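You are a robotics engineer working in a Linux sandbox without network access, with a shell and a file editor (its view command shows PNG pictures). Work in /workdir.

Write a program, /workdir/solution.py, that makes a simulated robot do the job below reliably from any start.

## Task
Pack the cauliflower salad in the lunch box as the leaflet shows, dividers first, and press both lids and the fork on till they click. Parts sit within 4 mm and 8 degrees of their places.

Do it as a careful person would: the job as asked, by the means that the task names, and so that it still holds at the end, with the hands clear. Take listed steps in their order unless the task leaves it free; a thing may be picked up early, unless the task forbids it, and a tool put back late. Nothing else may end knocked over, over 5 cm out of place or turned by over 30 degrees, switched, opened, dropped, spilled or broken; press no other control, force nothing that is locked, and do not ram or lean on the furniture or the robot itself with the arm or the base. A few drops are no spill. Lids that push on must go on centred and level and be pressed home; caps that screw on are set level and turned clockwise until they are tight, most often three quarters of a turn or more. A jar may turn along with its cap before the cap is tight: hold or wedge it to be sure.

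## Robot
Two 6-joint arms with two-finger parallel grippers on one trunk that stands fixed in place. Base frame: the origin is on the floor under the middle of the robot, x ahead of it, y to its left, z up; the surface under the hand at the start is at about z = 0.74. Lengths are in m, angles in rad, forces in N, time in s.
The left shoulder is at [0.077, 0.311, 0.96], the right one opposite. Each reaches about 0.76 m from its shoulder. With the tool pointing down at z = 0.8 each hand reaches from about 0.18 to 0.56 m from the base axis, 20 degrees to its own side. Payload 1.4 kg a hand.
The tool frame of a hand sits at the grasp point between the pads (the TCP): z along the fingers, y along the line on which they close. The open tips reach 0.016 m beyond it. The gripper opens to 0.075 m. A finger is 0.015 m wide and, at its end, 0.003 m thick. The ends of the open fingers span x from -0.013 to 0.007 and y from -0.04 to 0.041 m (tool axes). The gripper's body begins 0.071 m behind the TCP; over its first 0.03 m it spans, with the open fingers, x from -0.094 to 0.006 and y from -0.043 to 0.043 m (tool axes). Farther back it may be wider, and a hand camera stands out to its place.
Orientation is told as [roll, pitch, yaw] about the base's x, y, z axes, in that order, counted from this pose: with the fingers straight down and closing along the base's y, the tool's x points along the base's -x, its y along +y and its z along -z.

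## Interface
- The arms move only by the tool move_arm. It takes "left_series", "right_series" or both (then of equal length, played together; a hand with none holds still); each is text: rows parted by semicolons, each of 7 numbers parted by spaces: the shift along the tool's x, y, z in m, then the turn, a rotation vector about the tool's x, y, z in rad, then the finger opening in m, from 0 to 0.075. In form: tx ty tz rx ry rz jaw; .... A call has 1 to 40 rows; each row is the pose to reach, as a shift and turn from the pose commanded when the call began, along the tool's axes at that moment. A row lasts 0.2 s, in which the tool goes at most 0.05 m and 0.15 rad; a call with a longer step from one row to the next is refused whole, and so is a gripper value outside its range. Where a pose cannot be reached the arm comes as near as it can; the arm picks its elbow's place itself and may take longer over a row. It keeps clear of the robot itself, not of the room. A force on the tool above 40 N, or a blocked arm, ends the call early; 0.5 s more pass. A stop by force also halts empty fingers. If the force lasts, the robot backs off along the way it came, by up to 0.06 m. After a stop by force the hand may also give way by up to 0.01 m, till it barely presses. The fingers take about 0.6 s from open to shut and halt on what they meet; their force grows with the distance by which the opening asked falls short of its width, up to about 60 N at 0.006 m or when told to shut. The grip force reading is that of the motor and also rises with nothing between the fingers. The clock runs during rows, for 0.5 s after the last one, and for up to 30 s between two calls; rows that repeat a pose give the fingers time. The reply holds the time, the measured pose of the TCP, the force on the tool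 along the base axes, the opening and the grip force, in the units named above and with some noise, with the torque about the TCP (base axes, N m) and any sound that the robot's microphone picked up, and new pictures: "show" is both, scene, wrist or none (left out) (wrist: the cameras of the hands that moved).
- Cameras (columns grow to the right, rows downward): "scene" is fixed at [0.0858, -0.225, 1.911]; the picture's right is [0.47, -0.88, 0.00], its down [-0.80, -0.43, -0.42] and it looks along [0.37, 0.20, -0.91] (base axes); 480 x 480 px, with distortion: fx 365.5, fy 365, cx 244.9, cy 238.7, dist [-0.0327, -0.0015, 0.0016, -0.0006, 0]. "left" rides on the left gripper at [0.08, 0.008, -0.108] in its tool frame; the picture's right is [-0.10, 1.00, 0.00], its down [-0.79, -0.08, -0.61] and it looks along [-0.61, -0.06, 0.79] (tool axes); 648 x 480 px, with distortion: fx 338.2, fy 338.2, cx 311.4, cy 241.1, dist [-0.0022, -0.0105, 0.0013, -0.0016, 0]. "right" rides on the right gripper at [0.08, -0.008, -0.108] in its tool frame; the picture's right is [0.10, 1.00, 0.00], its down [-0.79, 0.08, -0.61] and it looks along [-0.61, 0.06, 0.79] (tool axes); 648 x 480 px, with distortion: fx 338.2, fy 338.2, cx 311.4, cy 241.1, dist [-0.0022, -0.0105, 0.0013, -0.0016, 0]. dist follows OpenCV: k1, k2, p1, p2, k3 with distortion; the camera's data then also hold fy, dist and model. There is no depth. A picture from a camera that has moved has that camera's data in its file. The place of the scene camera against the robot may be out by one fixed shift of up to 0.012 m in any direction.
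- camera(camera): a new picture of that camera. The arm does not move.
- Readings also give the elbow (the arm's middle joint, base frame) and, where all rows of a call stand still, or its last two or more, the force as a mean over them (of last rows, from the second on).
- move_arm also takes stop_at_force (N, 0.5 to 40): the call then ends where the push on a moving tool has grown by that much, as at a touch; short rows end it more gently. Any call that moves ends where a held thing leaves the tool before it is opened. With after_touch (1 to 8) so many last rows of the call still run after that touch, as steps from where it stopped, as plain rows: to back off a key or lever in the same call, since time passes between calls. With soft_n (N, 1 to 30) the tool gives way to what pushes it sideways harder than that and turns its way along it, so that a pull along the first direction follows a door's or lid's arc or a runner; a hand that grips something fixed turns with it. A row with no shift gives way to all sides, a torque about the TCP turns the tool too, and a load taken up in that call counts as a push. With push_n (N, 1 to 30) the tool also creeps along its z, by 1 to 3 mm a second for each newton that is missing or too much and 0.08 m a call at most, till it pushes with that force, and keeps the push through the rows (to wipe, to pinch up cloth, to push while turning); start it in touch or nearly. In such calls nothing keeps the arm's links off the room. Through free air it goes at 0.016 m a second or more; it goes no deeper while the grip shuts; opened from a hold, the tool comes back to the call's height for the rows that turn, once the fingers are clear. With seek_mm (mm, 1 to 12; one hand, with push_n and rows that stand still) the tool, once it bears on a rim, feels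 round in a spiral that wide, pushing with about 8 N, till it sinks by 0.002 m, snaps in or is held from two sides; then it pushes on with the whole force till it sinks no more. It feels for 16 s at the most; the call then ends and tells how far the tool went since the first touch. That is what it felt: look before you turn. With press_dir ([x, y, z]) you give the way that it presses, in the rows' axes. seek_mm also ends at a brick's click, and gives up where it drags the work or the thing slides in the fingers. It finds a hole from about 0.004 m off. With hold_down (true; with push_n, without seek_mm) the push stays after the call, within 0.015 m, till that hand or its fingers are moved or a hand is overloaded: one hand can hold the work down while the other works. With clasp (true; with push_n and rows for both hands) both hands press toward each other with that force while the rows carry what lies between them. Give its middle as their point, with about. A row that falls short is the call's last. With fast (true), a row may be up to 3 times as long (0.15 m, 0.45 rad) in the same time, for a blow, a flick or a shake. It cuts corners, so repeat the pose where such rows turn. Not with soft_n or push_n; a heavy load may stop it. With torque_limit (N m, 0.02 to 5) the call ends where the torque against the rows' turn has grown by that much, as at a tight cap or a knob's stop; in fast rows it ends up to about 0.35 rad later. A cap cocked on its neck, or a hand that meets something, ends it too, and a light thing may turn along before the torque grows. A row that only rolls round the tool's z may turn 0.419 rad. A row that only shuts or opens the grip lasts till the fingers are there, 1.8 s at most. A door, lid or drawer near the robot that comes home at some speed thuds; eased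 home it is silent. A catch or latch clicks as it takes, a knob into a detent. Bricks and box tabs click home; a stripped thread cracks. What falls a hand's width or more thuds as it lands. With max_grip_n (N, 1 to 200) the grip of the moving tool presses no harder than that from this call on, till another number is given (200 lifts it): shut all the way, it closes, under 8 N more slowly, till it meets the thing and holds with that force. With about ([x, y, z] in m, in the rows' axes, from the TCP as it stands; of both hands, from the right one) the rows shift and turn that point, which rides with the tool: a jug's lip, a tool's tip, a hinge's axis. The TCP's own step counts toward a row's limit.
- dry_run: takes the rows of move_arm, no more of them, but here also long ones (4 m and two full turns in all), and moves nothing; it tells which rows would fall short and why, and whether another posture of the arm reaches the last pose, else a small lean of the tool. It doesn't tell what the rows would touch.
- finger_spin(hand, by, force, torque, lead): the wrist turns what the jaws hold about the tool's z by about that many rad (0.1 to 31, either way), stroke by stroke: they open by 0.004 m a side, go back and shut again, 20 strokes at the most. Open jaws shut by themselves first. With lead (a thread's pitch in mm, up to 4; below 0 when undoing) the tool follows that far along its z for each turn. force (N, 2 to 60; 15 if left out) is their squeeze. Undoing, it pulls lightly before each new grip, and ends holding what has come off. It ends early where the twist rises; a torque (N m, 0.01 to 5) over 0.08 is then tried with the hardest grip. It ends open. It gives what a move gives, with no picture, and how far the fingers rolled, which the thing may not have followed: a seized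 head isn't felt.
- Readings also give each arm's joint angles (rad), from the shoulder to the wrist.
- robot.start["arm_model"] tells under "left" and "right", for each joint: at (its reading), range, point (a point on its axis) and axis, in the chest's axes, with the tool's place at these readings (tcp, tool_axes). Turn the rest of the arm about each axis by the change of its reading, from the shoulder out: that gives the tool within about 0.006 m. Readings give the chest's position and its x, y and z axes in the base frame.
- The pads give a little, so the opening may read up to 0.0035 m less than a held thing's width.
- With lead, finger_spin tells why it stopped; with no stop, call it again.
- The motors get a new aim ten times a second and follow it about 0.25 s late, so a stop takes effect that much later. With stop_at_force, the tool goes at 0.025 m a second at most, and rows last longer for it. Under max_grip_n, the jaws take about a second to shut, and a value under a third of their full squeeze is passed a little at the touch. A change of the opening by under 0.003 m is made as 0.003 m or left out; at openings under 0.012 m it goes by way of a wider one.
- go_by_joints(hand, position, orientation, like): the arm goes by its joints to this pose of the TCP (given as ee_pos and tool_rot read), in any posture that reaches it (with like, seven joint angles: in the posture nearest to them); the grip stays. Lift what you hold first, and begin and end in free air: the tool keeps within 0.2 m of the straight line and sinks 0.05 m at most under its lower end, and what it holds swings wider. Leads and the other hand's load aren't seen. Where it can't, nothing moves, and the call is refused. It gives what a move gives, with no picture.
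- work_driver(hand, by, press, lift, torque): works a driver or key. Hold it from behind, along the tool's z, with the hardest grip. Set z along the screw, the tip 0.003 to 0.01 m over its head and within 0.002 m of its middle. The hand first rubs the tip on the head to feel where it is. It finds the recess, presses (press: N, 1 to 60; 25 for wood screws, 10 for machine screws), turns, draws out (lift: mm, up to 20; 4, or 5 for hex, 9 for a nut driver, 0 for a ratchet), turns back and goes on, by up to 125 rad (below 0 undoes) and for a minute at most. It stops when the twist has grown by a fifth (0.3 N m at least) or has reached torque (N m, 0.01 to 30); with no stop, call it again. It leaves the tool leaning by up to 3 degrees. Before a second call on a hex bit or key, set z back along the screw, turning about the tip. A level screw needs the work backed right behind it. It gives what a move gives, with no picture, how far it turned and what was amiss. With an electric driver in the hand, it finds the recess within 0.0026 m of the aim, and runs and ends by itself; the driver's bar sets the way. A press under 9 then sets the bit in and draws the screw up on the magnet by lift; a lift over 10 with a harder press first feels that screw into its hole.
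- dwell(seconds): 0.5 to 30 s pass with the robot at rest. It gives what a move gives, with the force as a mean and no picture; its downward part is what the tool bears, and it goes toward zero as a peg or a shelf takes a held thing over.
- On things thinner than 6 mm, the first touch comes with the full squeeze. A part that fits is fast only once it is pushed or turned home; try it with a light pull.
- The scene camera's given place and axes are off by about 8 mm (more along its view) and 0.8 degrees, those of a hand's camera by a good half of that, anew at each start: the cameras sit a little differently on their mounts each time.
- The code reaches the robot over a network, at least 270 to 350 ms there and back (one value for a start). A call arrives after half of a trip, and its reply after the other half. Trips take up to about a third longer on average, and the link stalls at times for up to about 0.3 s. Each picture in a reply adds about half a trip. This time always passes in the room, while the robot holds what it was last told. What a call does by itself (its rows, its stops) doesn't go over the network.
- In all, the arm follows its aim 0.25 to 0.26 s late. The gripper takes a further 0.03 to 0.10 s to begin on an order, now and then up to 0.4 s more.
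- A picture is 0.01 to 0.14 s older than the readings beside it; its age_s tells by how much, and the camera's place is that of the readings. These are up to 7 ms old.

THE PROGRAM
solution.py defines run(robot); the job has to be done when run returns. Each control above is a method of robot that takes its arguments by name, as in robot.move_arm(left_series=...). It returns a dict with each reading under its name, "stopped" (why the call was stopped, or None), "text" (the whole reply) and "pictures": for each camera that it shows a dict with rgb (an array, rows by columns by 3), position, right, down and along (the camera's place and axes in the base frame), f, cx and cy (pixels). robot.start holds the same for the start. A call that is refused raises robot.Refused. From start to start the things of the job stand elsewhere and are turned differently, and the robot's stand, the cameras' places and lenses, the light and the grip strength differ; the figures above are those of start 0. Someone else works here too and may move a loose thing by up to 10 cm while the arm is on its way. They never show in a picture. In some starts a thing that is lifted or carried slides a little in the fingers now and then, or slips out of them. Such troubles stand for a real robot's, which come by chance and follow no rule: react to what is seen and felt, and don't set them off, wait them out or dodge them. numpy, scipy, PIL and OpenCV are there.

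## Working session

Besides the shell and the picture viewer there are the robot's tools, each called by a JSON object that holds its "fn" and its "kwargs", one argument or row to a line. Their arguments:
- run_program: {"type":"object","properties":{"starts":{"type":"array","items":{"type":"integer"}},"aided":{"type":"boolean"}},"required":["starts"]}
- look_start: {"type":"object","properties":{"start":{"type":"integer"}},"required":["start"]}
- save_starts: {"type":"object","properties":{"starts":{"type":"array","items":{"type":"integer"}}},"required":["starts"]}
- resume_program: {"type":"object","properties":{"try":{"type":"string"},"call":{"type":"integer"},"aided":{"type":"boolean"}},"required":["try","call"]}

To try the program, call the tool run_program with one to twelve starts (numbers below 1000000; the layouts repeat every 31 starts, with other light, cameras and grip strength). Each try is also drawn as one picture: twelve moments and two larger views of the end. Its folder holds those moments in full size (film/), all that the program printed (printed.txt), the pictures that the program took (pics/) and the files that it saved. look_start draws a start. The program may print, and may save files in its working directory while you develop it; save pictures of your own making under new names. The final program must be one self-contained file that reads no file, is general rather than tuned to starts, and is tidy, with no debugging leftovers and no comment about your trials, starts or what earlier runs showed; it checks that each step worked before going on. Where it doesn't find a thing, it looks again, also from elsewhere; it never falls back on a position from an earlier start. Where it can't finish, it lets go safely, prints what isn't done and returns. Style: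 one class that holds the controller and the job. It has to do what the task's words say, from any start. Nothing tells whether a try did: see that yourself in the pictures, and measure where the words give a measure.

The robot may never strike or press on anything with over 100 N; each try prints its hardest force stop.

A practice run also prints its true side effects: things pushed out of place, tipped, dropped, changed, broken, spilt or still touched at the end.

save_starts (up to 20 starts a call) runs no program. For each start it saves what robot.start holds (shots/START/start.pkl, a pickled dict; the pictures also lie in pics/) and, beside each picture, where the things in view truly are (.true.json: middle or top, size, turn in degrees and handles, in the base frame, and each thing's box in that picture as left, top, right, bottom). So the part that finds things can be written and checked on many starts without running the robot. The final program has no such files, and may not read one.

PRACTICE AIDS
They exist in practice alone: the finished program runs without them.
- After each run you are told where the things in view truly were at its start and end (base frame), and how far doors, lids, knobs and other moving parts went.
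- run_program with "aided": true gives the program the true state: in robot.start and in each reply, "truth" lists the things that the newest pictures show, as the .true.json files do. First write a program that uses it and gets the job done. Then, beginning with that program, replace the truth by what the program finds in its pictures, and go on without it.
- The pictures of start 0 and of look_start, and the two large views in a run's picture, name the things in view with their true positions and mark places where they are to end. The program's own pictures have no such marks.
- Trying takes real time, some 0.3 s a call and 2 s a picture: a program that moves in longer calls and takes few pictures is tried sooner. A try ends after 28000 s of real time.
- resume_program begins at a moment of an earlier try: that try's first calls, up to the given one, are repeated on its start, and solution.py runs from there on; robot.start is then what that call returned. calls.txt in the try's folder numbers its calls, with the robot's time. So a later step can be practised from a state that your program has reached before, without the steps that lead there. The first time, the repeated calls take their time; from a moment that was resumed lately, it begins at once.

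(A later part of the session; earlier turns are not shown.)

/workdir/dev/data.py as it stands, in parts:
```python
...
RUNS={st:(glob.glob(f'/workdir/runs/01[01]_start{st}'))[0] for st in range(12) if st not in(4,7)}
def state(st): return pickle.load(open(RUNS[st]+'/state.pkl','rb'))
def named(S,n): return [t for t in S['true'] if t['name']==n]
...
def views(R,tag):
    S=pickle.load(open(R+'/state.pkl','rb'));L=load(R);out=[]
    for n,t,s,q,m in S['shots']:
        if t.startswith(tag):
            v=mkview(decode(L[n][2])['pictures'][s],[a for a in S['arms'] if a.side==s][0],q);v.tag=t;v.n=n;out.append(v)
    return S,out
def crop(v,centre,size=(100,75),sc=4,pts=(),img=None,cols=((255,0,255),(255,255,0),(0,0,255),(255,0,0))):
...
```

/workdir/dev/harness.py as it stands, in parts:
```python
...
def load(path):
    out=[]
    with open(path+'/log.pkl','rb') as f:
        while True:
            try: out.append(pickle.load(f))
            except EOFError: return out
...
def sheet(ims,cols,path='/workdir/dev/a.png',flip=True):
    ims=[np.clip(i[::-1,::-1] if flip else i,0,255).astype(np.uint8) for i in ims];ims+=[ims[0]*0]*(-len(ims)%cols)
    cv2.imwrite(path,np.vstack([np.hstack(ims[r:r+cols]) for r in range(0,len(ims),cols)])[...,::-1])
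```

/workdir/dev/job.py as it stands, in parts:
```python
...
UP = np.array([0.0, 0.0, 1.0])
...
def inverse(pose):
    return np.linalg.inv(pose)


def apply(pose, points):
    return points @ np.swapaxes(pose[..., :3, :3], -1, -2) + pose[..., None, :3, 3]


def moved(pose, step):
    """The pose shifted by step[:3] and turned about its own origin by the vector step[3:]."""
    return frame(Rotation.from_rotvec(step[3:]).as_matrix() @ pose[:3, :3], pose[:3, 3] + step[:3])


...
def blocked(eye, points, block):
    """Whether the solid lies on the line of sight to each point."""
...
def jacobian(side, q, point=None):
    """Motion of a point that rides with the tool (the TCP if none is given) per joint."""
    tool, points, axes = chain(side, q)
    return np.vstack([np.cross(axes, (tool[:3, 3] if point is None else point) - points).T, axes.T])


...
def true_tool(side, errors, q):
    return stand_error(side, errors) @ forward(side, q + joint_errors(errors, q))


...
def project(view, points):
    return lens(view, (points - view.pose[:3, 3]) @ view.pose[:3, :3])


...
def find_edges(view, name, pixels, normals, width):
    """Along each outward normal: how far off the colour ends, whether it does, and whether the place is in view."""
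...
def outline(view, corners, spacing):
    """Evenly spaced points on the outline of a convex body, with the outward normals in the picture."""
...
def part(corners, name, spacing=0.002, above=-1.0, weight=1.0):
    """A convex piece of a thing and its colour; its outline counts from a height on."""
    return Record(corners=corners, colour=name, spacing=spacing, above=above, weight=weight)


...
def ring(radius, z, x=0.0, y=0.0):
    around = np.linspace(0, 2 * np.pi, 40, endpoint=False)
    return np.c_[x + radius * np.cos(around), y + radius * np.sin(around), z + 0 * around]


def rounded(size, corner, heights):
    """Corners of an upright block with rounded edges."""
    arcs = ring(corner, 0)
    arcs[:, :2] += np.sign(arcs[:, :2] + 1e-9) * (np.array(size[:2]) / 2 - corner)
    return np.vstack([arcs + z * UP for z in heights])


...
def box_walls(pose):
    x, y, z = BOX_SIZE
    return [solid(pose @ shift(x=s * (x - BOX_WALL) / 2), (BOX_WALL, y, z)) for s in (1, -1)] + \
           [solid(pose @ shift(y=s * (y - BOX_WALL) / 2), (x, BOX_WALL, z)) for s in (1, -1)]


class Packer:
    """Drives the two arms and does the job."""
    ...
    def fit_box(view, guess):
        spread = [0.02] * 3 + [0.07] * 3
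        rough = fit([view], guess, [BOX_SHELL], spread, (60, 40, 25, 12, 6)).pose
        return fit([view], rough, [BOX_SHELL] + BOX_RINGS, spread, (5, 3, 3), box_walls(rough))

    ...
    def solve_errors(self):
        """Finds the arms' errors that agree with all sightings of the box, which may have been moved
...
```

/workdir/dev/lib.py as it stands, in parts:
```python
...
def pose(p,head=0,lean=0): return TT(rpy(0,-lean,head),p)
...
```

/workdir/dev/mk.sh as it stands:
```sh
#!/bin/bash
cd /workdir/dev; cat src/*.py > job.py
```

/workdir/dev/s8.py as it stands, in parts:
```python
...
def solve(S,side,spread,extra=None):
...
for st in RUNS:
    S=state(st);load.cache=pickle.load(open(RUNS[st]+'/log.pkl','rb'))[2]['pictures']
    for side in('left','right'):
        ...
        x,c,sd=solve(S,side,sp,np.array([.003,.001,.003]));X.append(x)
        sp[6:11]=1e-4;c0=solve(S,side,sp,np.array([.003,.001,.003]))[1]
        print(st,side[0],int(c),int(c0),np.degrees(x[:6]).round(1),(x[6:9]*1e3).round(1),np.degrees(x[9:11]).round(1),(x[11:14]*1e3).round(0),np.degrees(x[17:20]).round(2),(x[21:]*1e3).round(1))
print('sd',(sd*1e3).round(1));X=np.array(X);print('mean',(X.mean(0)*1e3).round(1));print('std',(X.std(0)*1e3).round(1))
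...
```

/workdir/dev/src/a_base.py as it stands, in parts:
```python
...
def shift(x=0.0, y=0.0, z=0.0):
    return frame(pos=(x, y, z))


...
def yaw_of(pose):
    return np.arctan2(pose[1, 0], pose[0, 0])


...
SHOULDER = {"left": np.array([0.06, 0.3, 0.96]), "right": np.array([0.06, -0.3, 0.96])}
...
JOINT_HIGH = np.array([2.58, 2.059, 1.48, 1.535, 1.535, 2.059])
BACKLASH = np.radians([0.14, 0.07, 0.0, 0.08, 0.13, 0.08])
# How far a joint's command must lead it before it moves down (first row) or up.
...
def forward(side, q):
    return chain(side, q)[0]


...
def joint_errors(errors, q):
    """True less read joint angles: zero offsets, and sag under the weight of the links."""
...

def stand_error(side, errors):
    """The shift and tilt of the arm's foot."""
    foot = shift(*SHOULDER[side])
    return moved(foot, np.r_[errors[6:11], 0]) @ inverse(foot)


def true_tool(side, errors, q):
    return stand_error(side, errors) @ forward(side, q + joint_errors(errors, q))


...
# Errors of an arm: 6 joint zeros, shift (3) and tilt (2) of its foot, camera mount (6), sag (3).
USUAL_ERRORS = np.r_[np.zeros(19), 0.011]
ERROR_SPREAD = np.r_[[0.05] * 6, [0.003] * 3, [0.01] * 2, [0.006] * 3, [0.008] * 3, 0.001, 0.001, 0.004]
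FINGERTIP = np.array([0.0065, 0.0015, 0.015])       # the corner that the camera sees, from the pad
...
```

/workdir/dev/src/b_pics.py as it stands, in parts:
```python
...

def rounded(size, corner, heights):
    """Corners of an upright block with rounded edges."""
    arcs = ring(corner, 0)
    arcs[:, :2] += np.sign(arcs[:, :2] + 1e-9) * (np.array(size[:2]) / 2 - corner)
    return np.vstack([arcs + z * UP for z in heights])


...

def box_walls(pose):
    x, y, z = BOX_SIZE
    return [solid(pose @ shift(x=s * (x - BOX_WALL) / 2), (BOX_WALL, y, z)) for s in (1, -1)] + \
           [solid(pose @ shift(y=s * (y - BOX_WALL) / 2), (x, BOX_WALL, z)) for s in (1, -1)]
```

View /workdir/dev/a.png

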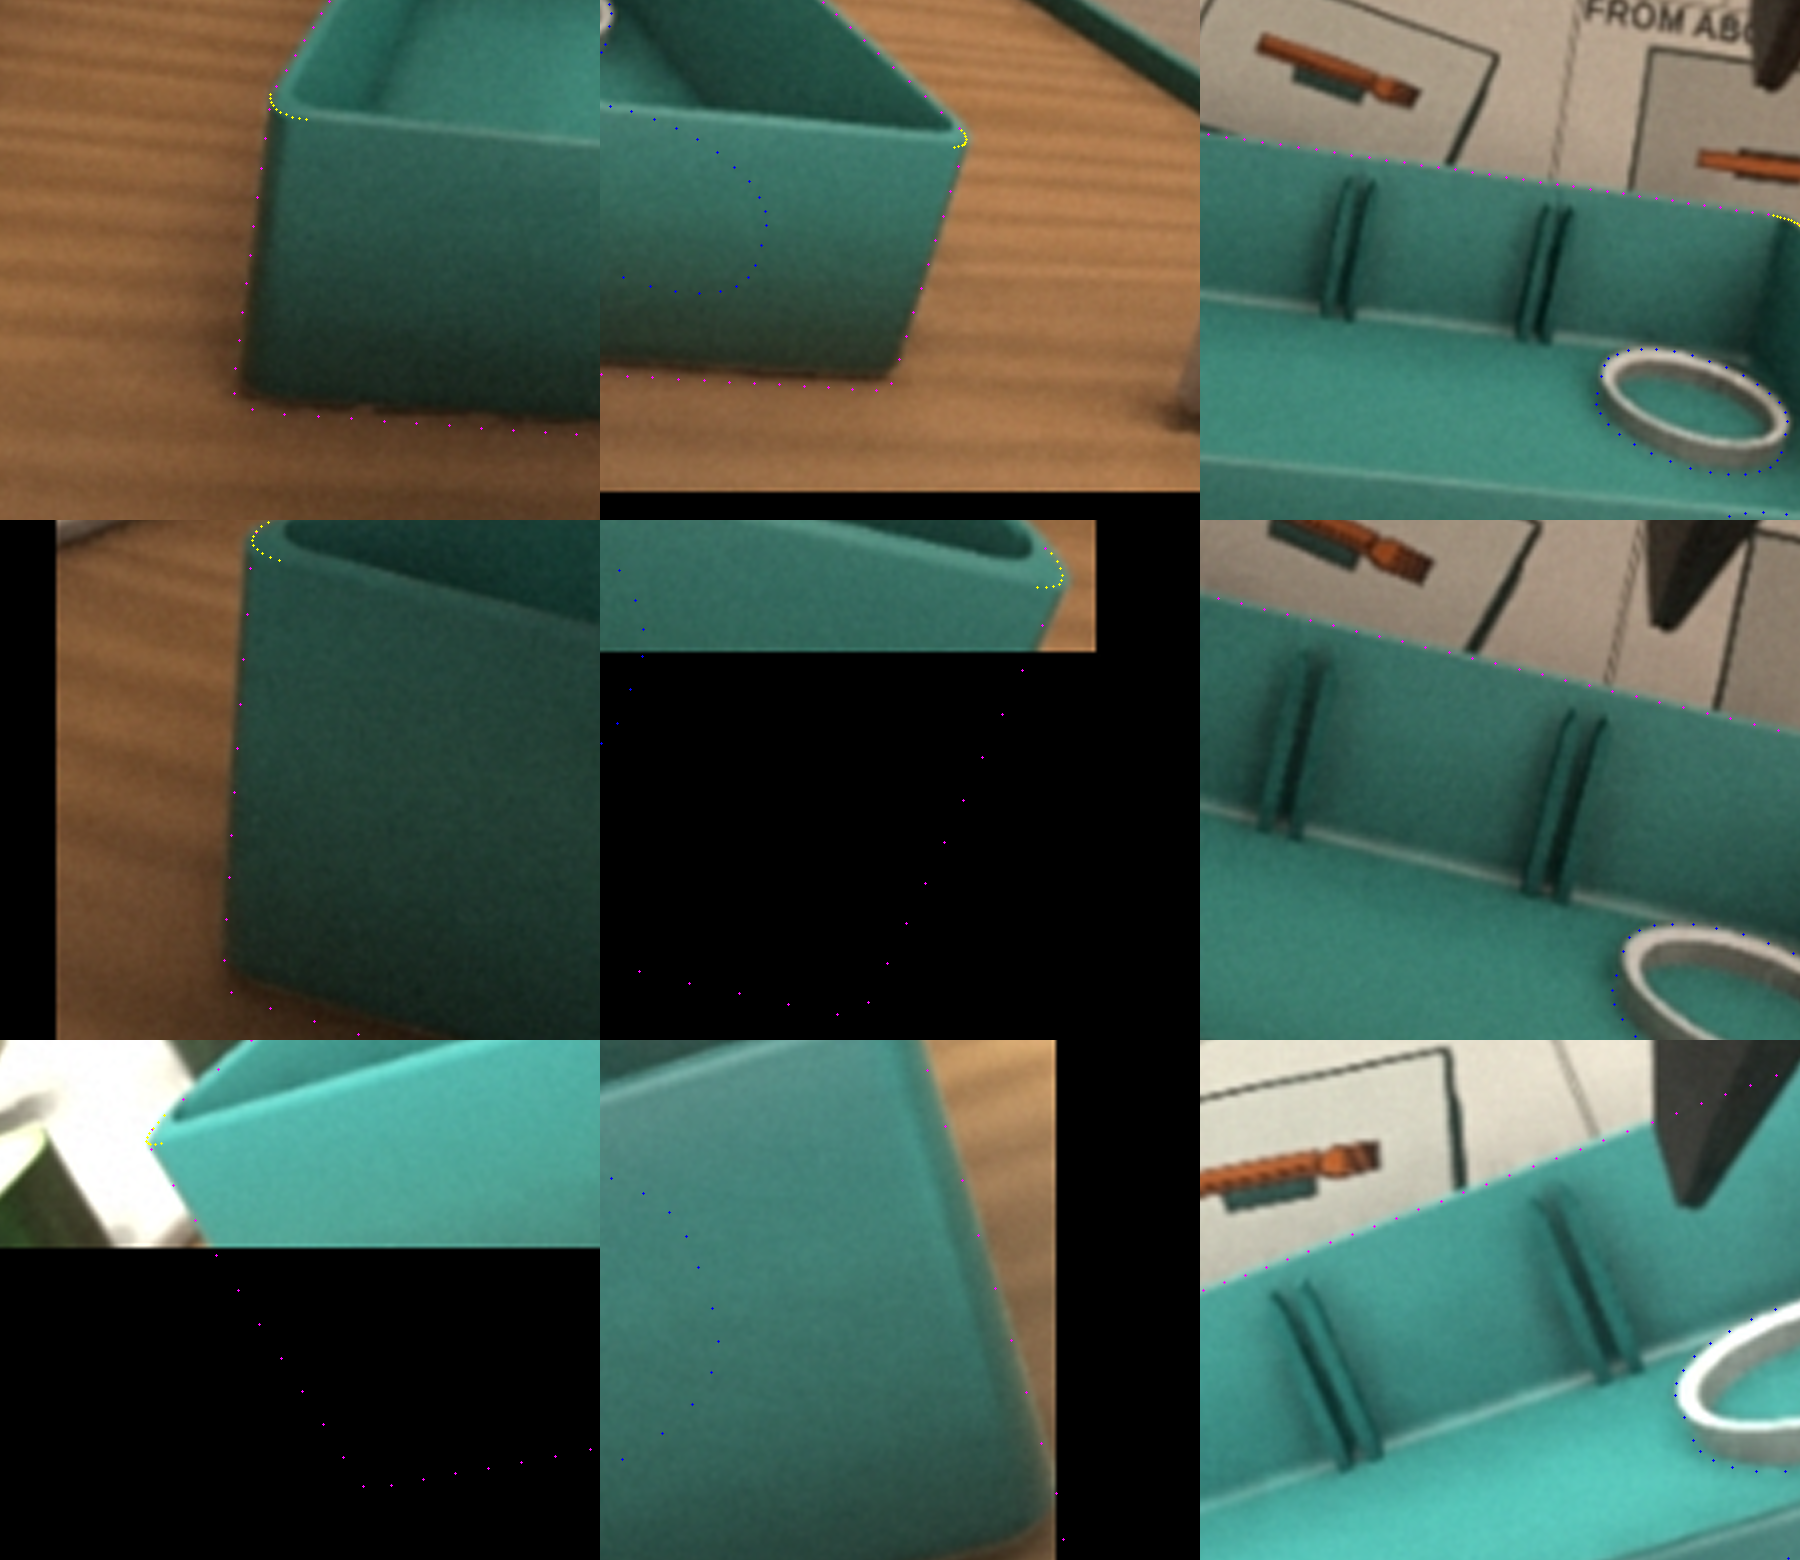

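```bash
cd /workdir; cat > dev/s10.py <<'E'
from data import *
from scipy.spatial import cKDTree
G=dict(hx=81,hy=118,rc=7,e=.8,taper=0,eb=2.5,zb=0,wx=39,wy=-81.2,wr=24.6,yx=-39,yy=-81.2,yr=24.6,top=12,fl=6,bias=0,rbias=0)
keys=list(G);SG=np.array([{'hx':.3,'hy':.01}.get(k,3.) for k in keys]);g0=np.array([G[k] for k in keys],float)
def parts(g):
    d=dict(zip(keys,g/1000));a=np.linspace(0,np.pi/2,4)
    L=[(d['e']*(1-np.cos(t)),.05-d['e']*(1-np.sin(t))) for t in a]+[(d['taper']+d['eb']*(1-np.cos(t)),d['zb']+d['eb']*(1-np.sin(t))) for t in a]
    sh=np.vstack([rounded((2*(d['hx']-i),2*(d['hy']-i)),d['rc']-i,(z,)) for i,z in L])
    return [part(sh,'teal',.005)]+[part(np.vstack([ring(d[k+'r'],z,d[k+'x'],d[k+'y']) for z in(d['fl'],d['top'])]),'not teal',.005) for k in'wy']
D=[]
for st in RUNS:
    S,V=views(RUNS[st],'cal')
    for v in V[::2]:
        f=Packer.fit_box(v,S['box'])
        if f.share<.8: continue
        B=f.pose;M=[]
        for p in parts(g0):
            P,n=outline(v,apply(B,p.corners),.005);uv=project(v,P);off,ok,_=find_edges(v,p.colour,uv,n,3)
            if p.colour!='teal':
                for b in box_walls(B): ok&=~blocked(v.pose[:3,3],P,b)
            z=apply(inverse(B),P)[:,2];M.append(((uv+off[:,None]*n)[ok],z[ok]))
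        v.image=v.colours=v.gripper=None;D.append([v,B,M])
def res(v,B,M,PP,g):
    r=[]
    for k,(p,(E,z)) in enumerate(zip(PP,M)):
        if len(E)==0: continue
        P,n=outline(v,apply(B,p.corners),.0007);uv=project(v,P);i=cKDTree(uv).query(E)[1];r.append(((uv[i]-E)*n[i]).sum(1)+g[-1 if k else -2])
    return np.concatenate(r)
g=g0.copy()
for it in range(5):
    H=np.diag(1/SG**2);b=(g-g0)/SG**2;back=[];R=[];PP=parts(g);PG=[parts(g+e*.1) for e in np.eye(len(g))]
    for d in D:
        v,B,M=d;r=res(v,B,M,PP,g);z=np.concatenate([m[1] for m in M]);kind=np.concatenate([np.where(m[1]>.045,0,np.where(m[1]>.005,1,2)) if k==0 else np.where(m[1]>.011,3,4) for k,m in enumerate(M)])
        W=np.array([1,1,.15,1,.5])[kind]/(.4**2+r*r)
        Jp=np.stack([(res(v,moved(B,e*1e-4),M,PP,g)-r)/1e-4 for e in np.eye(6)],1);Jg=np.stack([(res(v,B,M,Q,g+e*.1)-r)/.1 for Q,e in zip(PG,np.eye(len(g)))],1)
        A=np.linalg.inv(Jp.T@(Jp*W[:,None])+np.eye(6)*1e3);C=Jg.T@(Jp*W[:,None]);bp=Jp.T@(W*r)
        H+=Jg.T@(Jg*W[:,None])-C@A@C.T;b+=Jg.T@(W*r)-C@A@bp;back.append((A,C,bp));R.append(np.c_[r,kind])
    dg=-np.linalg.solve(H,b)*1.3;g+=dg
    for d,(A,C,bp) in zip(D,back): d[1]=moved(d[1],-A@(bp+C.T@dg))
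    R=np.vstack(R);print({k:round(float(x),2) for k,x in zip(keys,g)},[(np.median(R[R[:,1]==k,0]).round(2).item(),np.median(abs(R[R[:,1]==k,0])).round(2).item()) for k in range(5)],flush=True)
E
OMP_NUM_THREADS=1 python dev/s10.py | tail -2
```

```text
{'hx': 81.63, 'hy': 118.0, 'rc': 8.58, 'e': 2.66, 'taper': 0.99, 'eb': 2.07, 'zb': 0.33, 'wx': 38.34, 'wy': -80.76, 'wr': 23.83, 'yx': -39.12, 'yy': -80.85, 'yr': 24.2, 'top': 10.71, 'fl': 4.92, 'bias': -0.85, 'rbias': 0.51} [(-0.0, 0.15), (0.01, 0.23), (0.12, 0.44), (-0.03, 0.19), (0.44, 0.61)]
{'hx': 81.64, 'hy': 118.0, 'rc': 8.61, 'e': 2.69, 'taper': 1.02, 'eb': 2.3, 'zb': 0.2, 'wx': 38.33, 'wy': -80.76, 'wr': 23.82, 'yx': -39.12, 'yy': -80.85, 'yr': 24.2, 'top': 10.7, 'fl': 4.91, 'bias': -0.85, 'rbias': 0.52} [(0.0, 0.15), (0.01, 0.23), (0.1, 0.43), (-0.02, 0.19), (0.43, 0.6)]
```

```bash
cd /workdir; sed -e 's/^D=\[\]/D=[];GAM=float(sys.argv[1])/' -e 's/        B=f.pose;M=\[\]/        B=f.pose;M=[];colour(v,"teal");colour(v,"not teal");v.image=255*(v.image\/255)**GAM/' -e 's/bias=0,rbias=0/bias=0,rbias=0/' dev/s10.py > dev/s11.py; (OMP_NUM_THREADS=1 python dev/s11.py 2.2 | tail -1) & (sed -i "s/{'hx':.3,'hy':.01}/{'hx':.01,'hy':.01,'bias':.001,'rbias':.001}/" dev/s10.py; OMP_NUM_THREADS=1 python dev/s10.py | tail -1); wait
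```

```text
{'hx': 81.05, 'hy': 117.96, 'rc': 7.43, 'e': 1.92, 'taper': 0.97, 'eb': 1.91, 'zb': 0.85, 'wx': 38.44, 'wy': -81.08, 'wr': 24.22, 'yx': -39.21, 'yy': -81.18, 'yr': 24.53, 'top': 11.77, 'fl': 5.26, 'bias': -0.0, 'rbias': 0.0} [(-0.0, 0.16), (0.0, 0.24), (0.05, 0.42), (-0.05, 0.22), (0.37, 0.58)]
{'hx': 81.48, 'hy': 118.0, 'rc': 8.15, 'e': 2.27, 'taper': 0.91, 'eb': 2.56, 'zb': 0.09, 'wx': 38.54, 'wy': -80.88, 'wr': 23.78, 'yx': -39.12, 'yy': -80.98, 'yr': 24.19, 'top': 10.64, 'fl': 4.54, 'bias': -0.54, 'rbias': 0.46} [(-0.0, 0.15), (-0.01, 0.23), (0.17, 0.48), (-0.02, 0.18), (0.53, 0.68)]
```

```bash
cd /workdir; python - <<'E'
s=open('dev/src/b_pics.py').read()
a=s.index('def rounded(');b=s.index('def box_walls')
s=s[:a]+'''def rounded(size, corner, z, inset=0.0):
    """A level rectangle with rounded corners."""
    arcs = ring(corner - inset, z)
    arcs[:, :2] += np.sign(arcs[:, :2] + 1e-9) * (np.array(size[:2]) / 2 - corner)
    return arcs


BOX_SIZE = (0.162, 0.236, 0.05)
BOX_WALL = 0.003
BOX_FLOOR = 0.004
BOX_SHELL = part(np.vstack([rounded(BOX_SIZE, 0.0074, z, inset) for z, inset in
                            ((0.001, 0.0025), (0.003, 0.001), (0.048, 0), (0.0493, 0.0005), (0.05, 0.0018))]),
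                 "teal", 0.005, above=0.006)
BOX_RINGS = [part(np.vstack([ring(0.0244, z, x, -0.0811) for z in (0.005, 0.0117)]), "not teal", 0.005, above=0.011)
             for x in (0.0386, -0.0391)]


'''+s[b:]
open('dev/src/b_pics.py','w').write(s)
E
dev/mk.sh; cat > dev/s12.py <<'E'
from data import *
out={}
for st in RUNS:
    S,V=views(RUNS[st],'cal');L=[]
    for v in V:
        f=Packer.fit_box(v,S['box'])
        if f.share<.75 or f.seen<.4: continue
        play=jacobian(v.arm.side,v.q,f.pose[:3,3])*.0014
        L.append((v.arm.side,v.q,inverse(v.pose)@f.pose,np.linalg.cholesky(np.linalg.inv(2*np.linalg.inv(f.information)+play@play.T)).T,0,f.share,f.seen,v.n))
    out[st]=L
pickle.dump(out,open('/workdir/dev/sight.pkl','wb'))
E
OMP_NUM_THREADS=1 python dev/s12.py; python - <<'E'
s=open('/workdir/dev/s8.py').read()
s=s.replace("S=state(st);load.cache","S=state(st);S['sight']=pickle.load(open('/workdir/dev/sight.pkl','rb'))[st];load.cache")
s=s.replace("sp[6:11]=1e-4;c0","sp[9:11]=1e-4;x0,c0,_").replace(".003]))[1]",".003]));X0.append(x0)").replace("X=[]","X=[];X0=[]")
s=s.replace("print(st,side[0],int(c),int(c0),np.degrees(x[:6]).round(1),(x[6:9]*1e3).round(1),np.degrees(x[9:11]).round(1),(x[11:14]*1e3).round(0),np.degrees(x[17:20]).round(2),(x[21:]*1e3).round(1))","print(st,side[0],int(c),int(c0),np.degrees(x[9:11]).round(2),end=' | ')")
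s=s[:s.index("for st in RUNS:\n    S=state(st);b=")]+'''
X0=np.array(X0);print('mean0',(X0.mean(0)*1e3).round(1));print('std0',(X0.std(0)*1e3).round(1))
A=np.c_[X0[:,1:6],np.ones(len(X0))];c=np.linalg.lstsq(A,X0[:,6:9],rcond=None)[0];print(c.T.round(3),(X0[:,6:9]-A@c).std(0))
'''
open('/workdir/dev/s8.py','w').write(s)
E
OMP_NUM_THREADS=1 python dev/s8.py
```

```text
0 l 270 330 [-0.61 -1.94] | 0 r 68 69 [ 0.08 -0.14] | 1 l 85 103 [ 0.22 -0.37] | 1 r 61 80 [-0.29 -0.29] | 2 l 60 68 [-0.05 -0.54] | 2 r 57 63 [ 0.28 -0.42] | 3 l 170 192 [-0.22 -0.98] | 3 r 91 133 [-0.15 -0.74] | 5 l 224 280 [-0.17 -1.12] | 5 r 72 117 [-0.27 -0.83] | 6 l 101 102 [ 0.06 -0.13] | 6 r 109 127 [-0.06 -0.62] | 8 l 64 81 [-0.16 -0.72] | 8 r 71 113 [-0.24 -0.89] | 9 l 137 143 [-0.39 -0.35] | 9 r 70 116 [-0.42 -0.45] | 10 l 72 88 [-0.28 -0.7 ] | 10 r 107 128 [-0.29 -0.38] | 11 l 138 180 [ 0.19 -0.76] | 11 r 64 111 [-0.41 -0.53] | sd [5.3 6.1 6.2 3.9 1.5 3.5 1.8 1.7 1.5 2.3 2.4 0.4 0.4 0.7 1.3 1.2 2.9 0.3 0.9 2.1 5.  1.1 0.6 1.9]
mean [  4.7   4.2  -3.   -1.4  -4.3  -6.4  -0.6   0.1  -0.7  -2.8 -11.3   0.2  -0.5   0.9  -1.5  -3.2   1.    0.7   0.    8.5  -0.3  -0.5   0.3   0.7]
std [ 7.1 14.1  9.5 31.6 23.  46.9  8.9  4.1  2.2  4.   6.9  3.7  3.4  4.7  4.4  3.5  4.   0.4  0.3  1.9  0.3  0.8  0.3  1. ]
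mean0 [ 4.5 -4.  -1.1 -2.3 -4.1 -6.6 -1.3  0.1  1.1 -0.  -0.   0.6 -0.4  2.  -0.9 -5.1  1.4  0.8  0.   9.  -0.3  0.1  0.1  1. ]
std0 [ 7.2  8.9  8.1 31.3 22.8 46.1  9.   3.5  2.3  0.   0.   3.7  3.4  4.7  4.4  3.4  3.9  0.4  0.3  1.9  0.4  0.7  0.3  0.8]
[[ 0.054  0.388  0.218 -0.022  0.005 -0.   ]
 [ 0.247  0.079 -0.006 -0.114 -0.024  0.001]
 [ 0.283  0.241 -0.048 -0.023  0.002  0.002]] [0.0021 0.0016 0.0012]
```

```bash
cd /workdir; cat > dev/s13.py <<'E'
from data import *
C={}
for st in RUNS:
    S,V=views(RUNS[st],'hover');print(named(S,'lunch box')[0]['foot_top_z'],end='')
    for v in V:
        T=true_tool('left',v.arm.errors,v.q);C.setdefault(v.tag[6:],[]).append(crop(v,T[:3,3]-.07*UP,(125,115),1) if 'floret' in v.tag else crop(v,T[:3,3]-.07*UP,(150,140),1))
print({k:len(c) for k,c in C.items()})
sheet([cv2.resize(c,None,fx=1.4,fy=1.4,interpolation=cv2.INTER_CUBIC) for c in C['raw floret']],11)
sheet([cv2.resize(c,None,fx=1.2,fy=1.2,interpolation=cv2.INTER_CUBIC) for k in('sweet corn cup','dressing pot','dressing pot lid','cucumber chunk') for c in C[k]],10,'/workdir/dev/b.png')
E
OMP_NUM_THREADS=1 python dev/s13.py
```

```text
[0.74, 0.79][0.74, 0.79][0.74, 0.79][0.74, 0.79][0.74, 0.79][0.74, 0.79][0.74, 0.79][0.74, 0.79][0.74, 0.79][0.74, 0.79]{'raw floret': 54, 'cucumber chunk': 23, 'sweet corn cup': 10, 'dressing pot': 10, 'dressing pot lid': 10}
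```

View /workdir/dev/a.png

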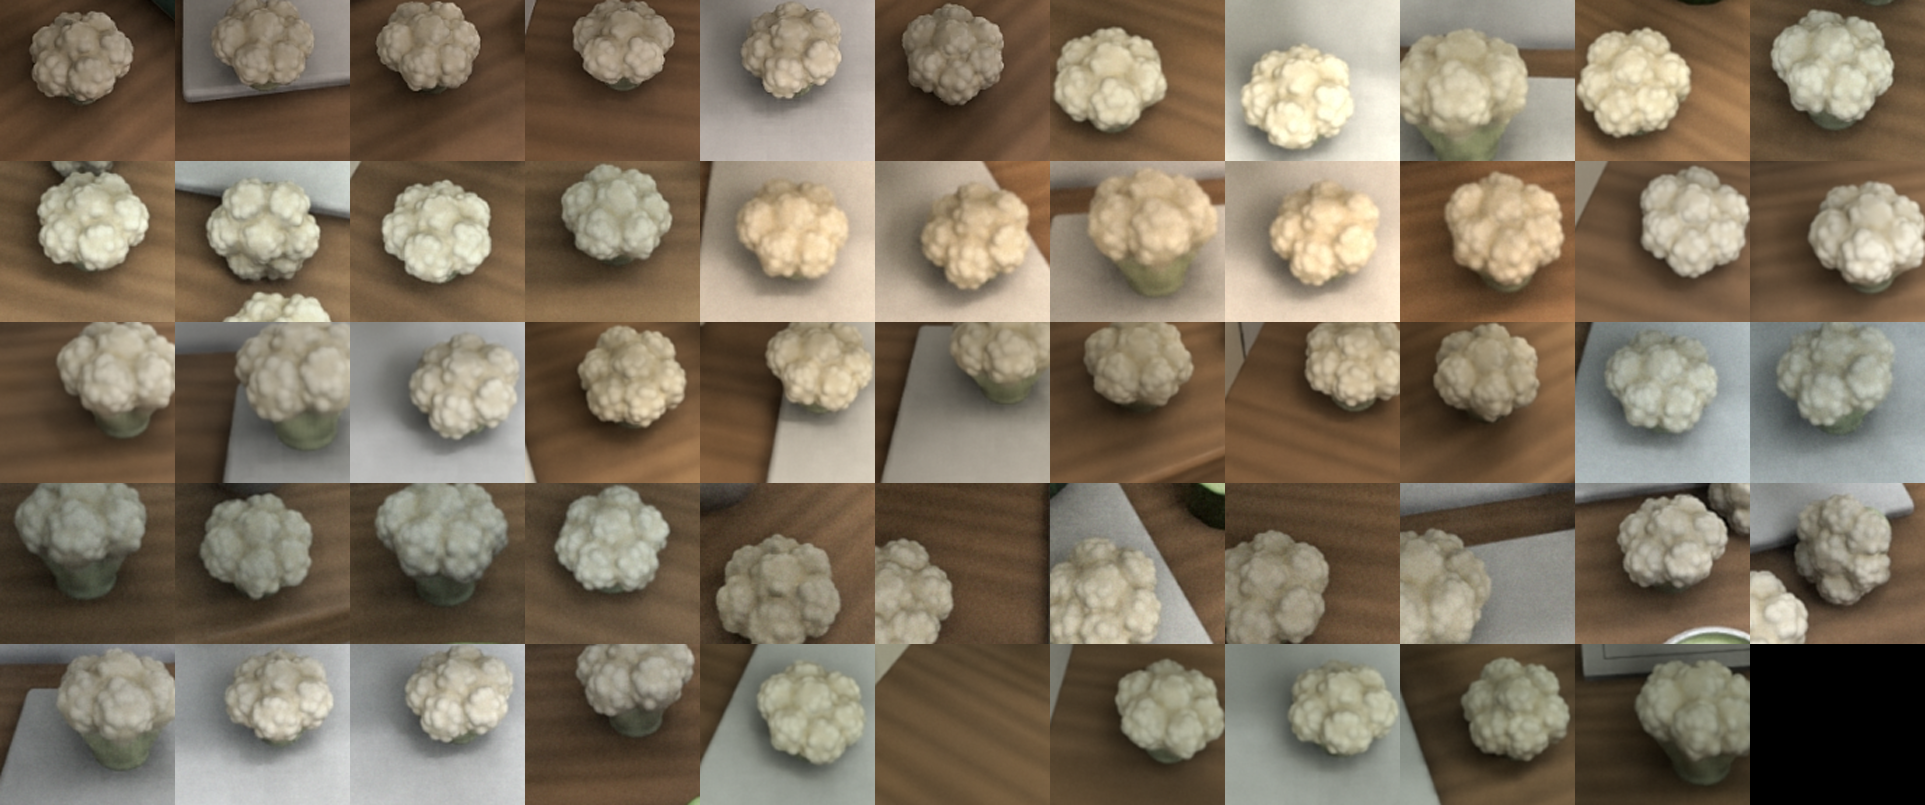

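View /workdir/dev/b.png

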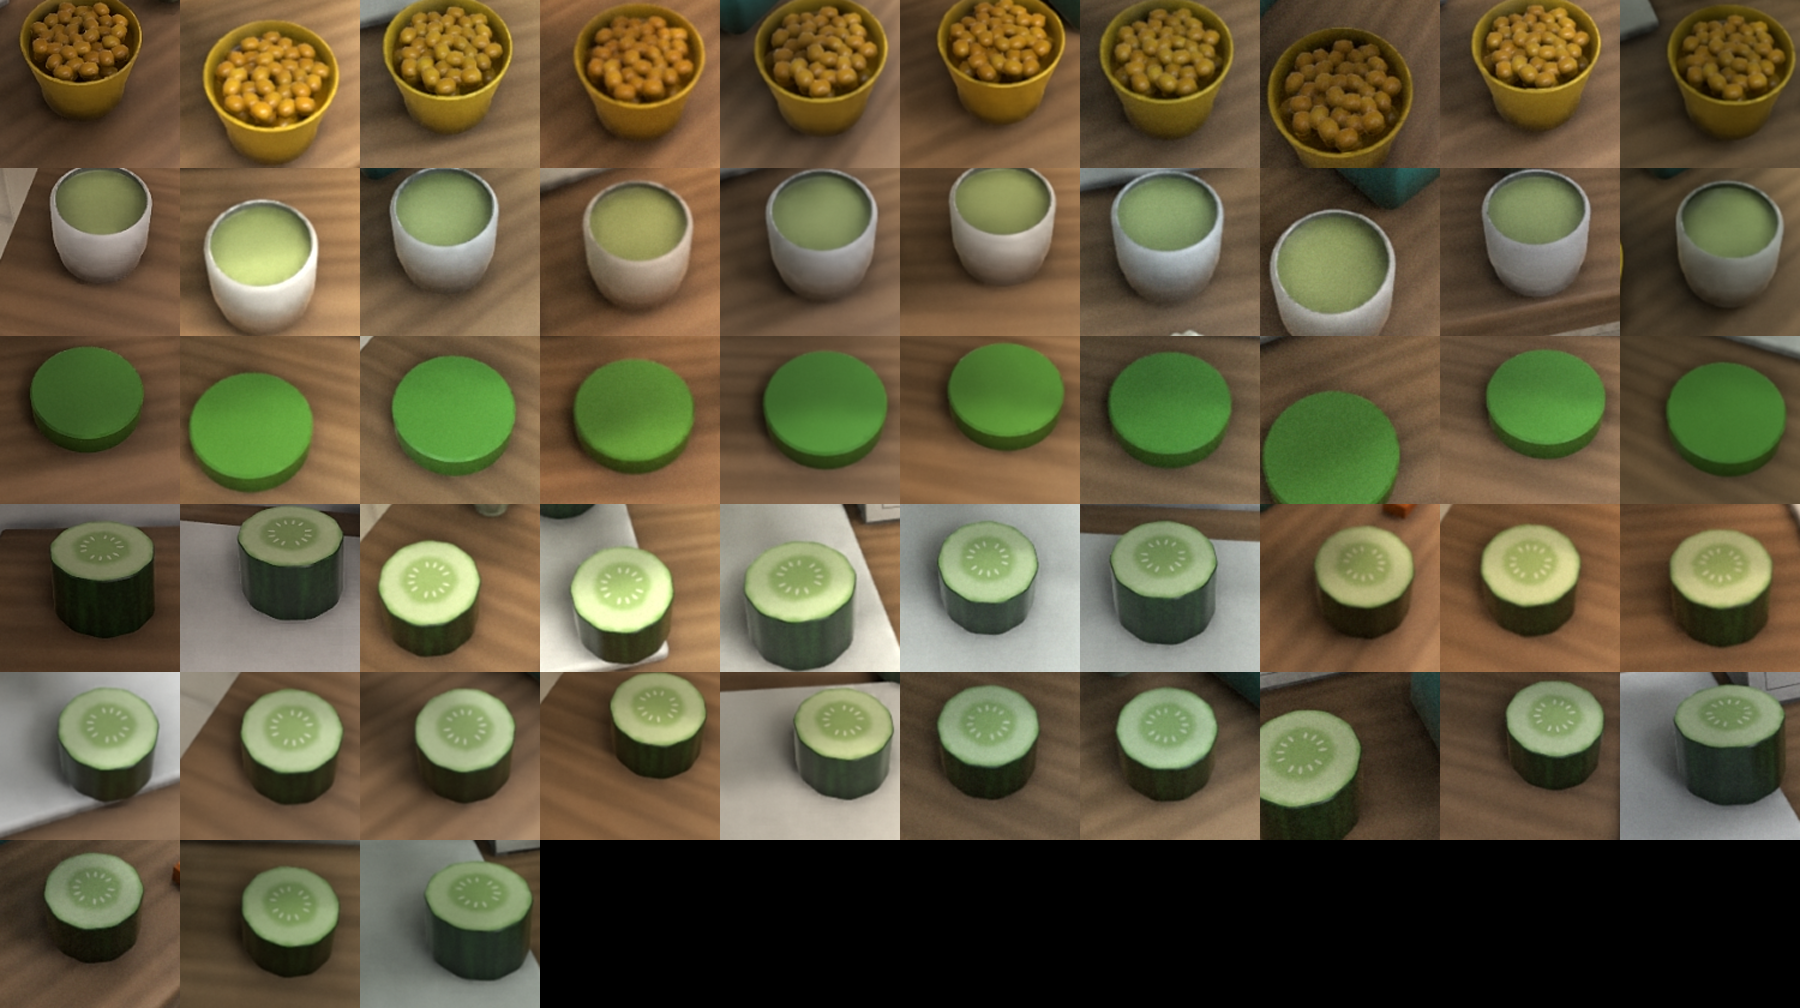

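```bash
cd /workdir; python - <<'E'
s=open('dev/src/a_base.py').read()
a=s.index('def stand_error');b=s.index('def true_tool')
s=s[:a]+'''def stand_error(side, errors):
    """The shift and tilt of the arm's foot, given that the TCP is read about right in a middle posture."""
    foot = shift(*SHOULDER[side])
    drift = forward(side, MIDDLE + joint_errors(errors, MIDDLE))[:3, 3] - forward(side, MIDDLE)[:3, 3]
    return moved(foot, np.r_[errors[6:9] - drift, errors[9:11], 0]) @ inverse(foot)


'''+s[b:]
s=s.replace("BACKLASH = ","MIDDLE = np.array([0.0, 0.24, 0.2, 1.13, 0.0, 0.0])\nBACKLASH = ",1)
s=s.replace("USUAL_ERRORS = np.r_[np.zeros(19), 0.011]","USUAL_ERRORS = np.r_[np.zeros(17), 0.0008, 0.0, 0.009]")
s=s.replace("[0.05] * 6, [0.003] * 3, [0.01] * 2,","0.015, 0.015, 0.015, 0.04, 0.04, 0.06, [0.003] * 3, [0.01] * 2,")
open('dev/src/a_base.py','w').write(s)
E
dev/mk.sh; cat > dev/s14.py <<'E'
from data import *
print(forward('left',MIDDLE)[:3].round(3))
SI=pickle.load(open('/workdir/dev/sight.pkl','rb'));bad=[]
for st in RUNS:
    S,V=views(RUNS[st],'cal');p=Packer.__new__(Packer);p.arms=S['arms'];p.left,p.right=p.arms
    p.sightings=[Record(view=[v for v in V if v.n==s[7]][0],box=s[2],weight=s[3],stay=0,guess=S['box'],share=s[5],seen=s[6]) for s in SI[st]]
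    p.solve_errors();t=named(S,'lunch box')[0]
    print(st,((p.box[:2,3]-t['centre'][:2])*1e3).round(1),(np.degrees(yaw_of(p.box))-90-t['yaw']).round(1),[np.r_[a.errors[6:9]*1e3,np.degrees(a.errors[9:11])].round(1).tolist() for a in p.arms],[(s.view.n,round(s.share,2).item(),round(s.seen,2).item(),abs(s.misfit).max().round().item()) for s in p.sightings if abs(s.misfit).max()>4.5])
    for s in p.sightings:
        if abs(s.misfit).max()>4.5:
            v=s.view;bad.append(crop(v,(324,240),(648,480),1,[outline(v,apply(v.pose@s.box,BOX_SHELL.corners),.003)[0],outline(v,apply(p.box,BOX_SHELL.corners),.003)[0]])[:330])
sheet(bad[:9],3)
E
OMP_NUM_THREADS=1 python dev/s14.py
```

```text
[[-1.     0.     0.001  0.346]
 [ 0.     1.     0.     0.3  ]
 [-0.001  0.    -1.     0.926]]
0 [-2.1 -0.7] 0.0 [[0.8, 2.1, -5.2, -0.2, -1.4], [-0.8, -2.1, -0.5, 0.1, -0.2]] [(52, 0.81, 0.78, 14.0)]
1 [ 0.3 -0.3] 0.1 [[-0.1, 1.3, -1.0, 0.2, -0.4], [0.1, -1.3, -0.3, -0.3, -0.3]] []
2 [0.2 1. ] -0.2 [[0.9, 1.3, -0.8, 0.0, -0.4], [-0.9, -1.3, -0.3, 0.2, -0.3]] []
3 [ 1.5 -1.2] -0.8 [[0.3, 2.1, -2.5, 0.1, -0.6], [-0.3, -2.1, -2.7, -0.2, -0.7]] [(49, 0.89, 0.85, 5.0), (58, 0.89, 0.51, 6.0)]
5 [-0.4 -0.4] -0.0 [[0.9, -0.2, -4.8, 0.0, -0.9], [-0.9, 0.2, -3.6, -0.2, -0.9]] [(60, 0.79, 0.79, 10.0)]
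6 [-0.6 -1.7] -0.2 [[0.1, 1.3, 0.4, 0.0, -0.1], [-0.1, -1.3, -0.5, -0.2, -0.4]] []
8 [-0.4 -1.2] -0.0 [[-0.2, 1.3, -2.0, -0.0, -0.5], [0.2, -1.3, -2.7, -0.3, -0.8]] []
9 [ 0.6 -1.3] -0.4 [[-0.0, 0.1, -2.2, -0.4, -0.4], [0.0, -0.1, -1.5, -0.4, -0.4]] [(40, 0.88, 0.75, 6.0)]
10 [-0.3 -0.9] -0.6 [[-0.0, 0.8, -2.1, -0.1, -0.4], [0.0, -0.8, -0.7, -0.2, -0.4]] []
11 [-0.8 -0.4] -0.2 [[0.8, -0.2, -1.2, 0.3, -0.6], [-0.8, 0.2, -0.5, -0.4, -0.5]] [(42, 0.81, 0.9, 5.0), (48, 0.76, 0.45, 5.0)]
```

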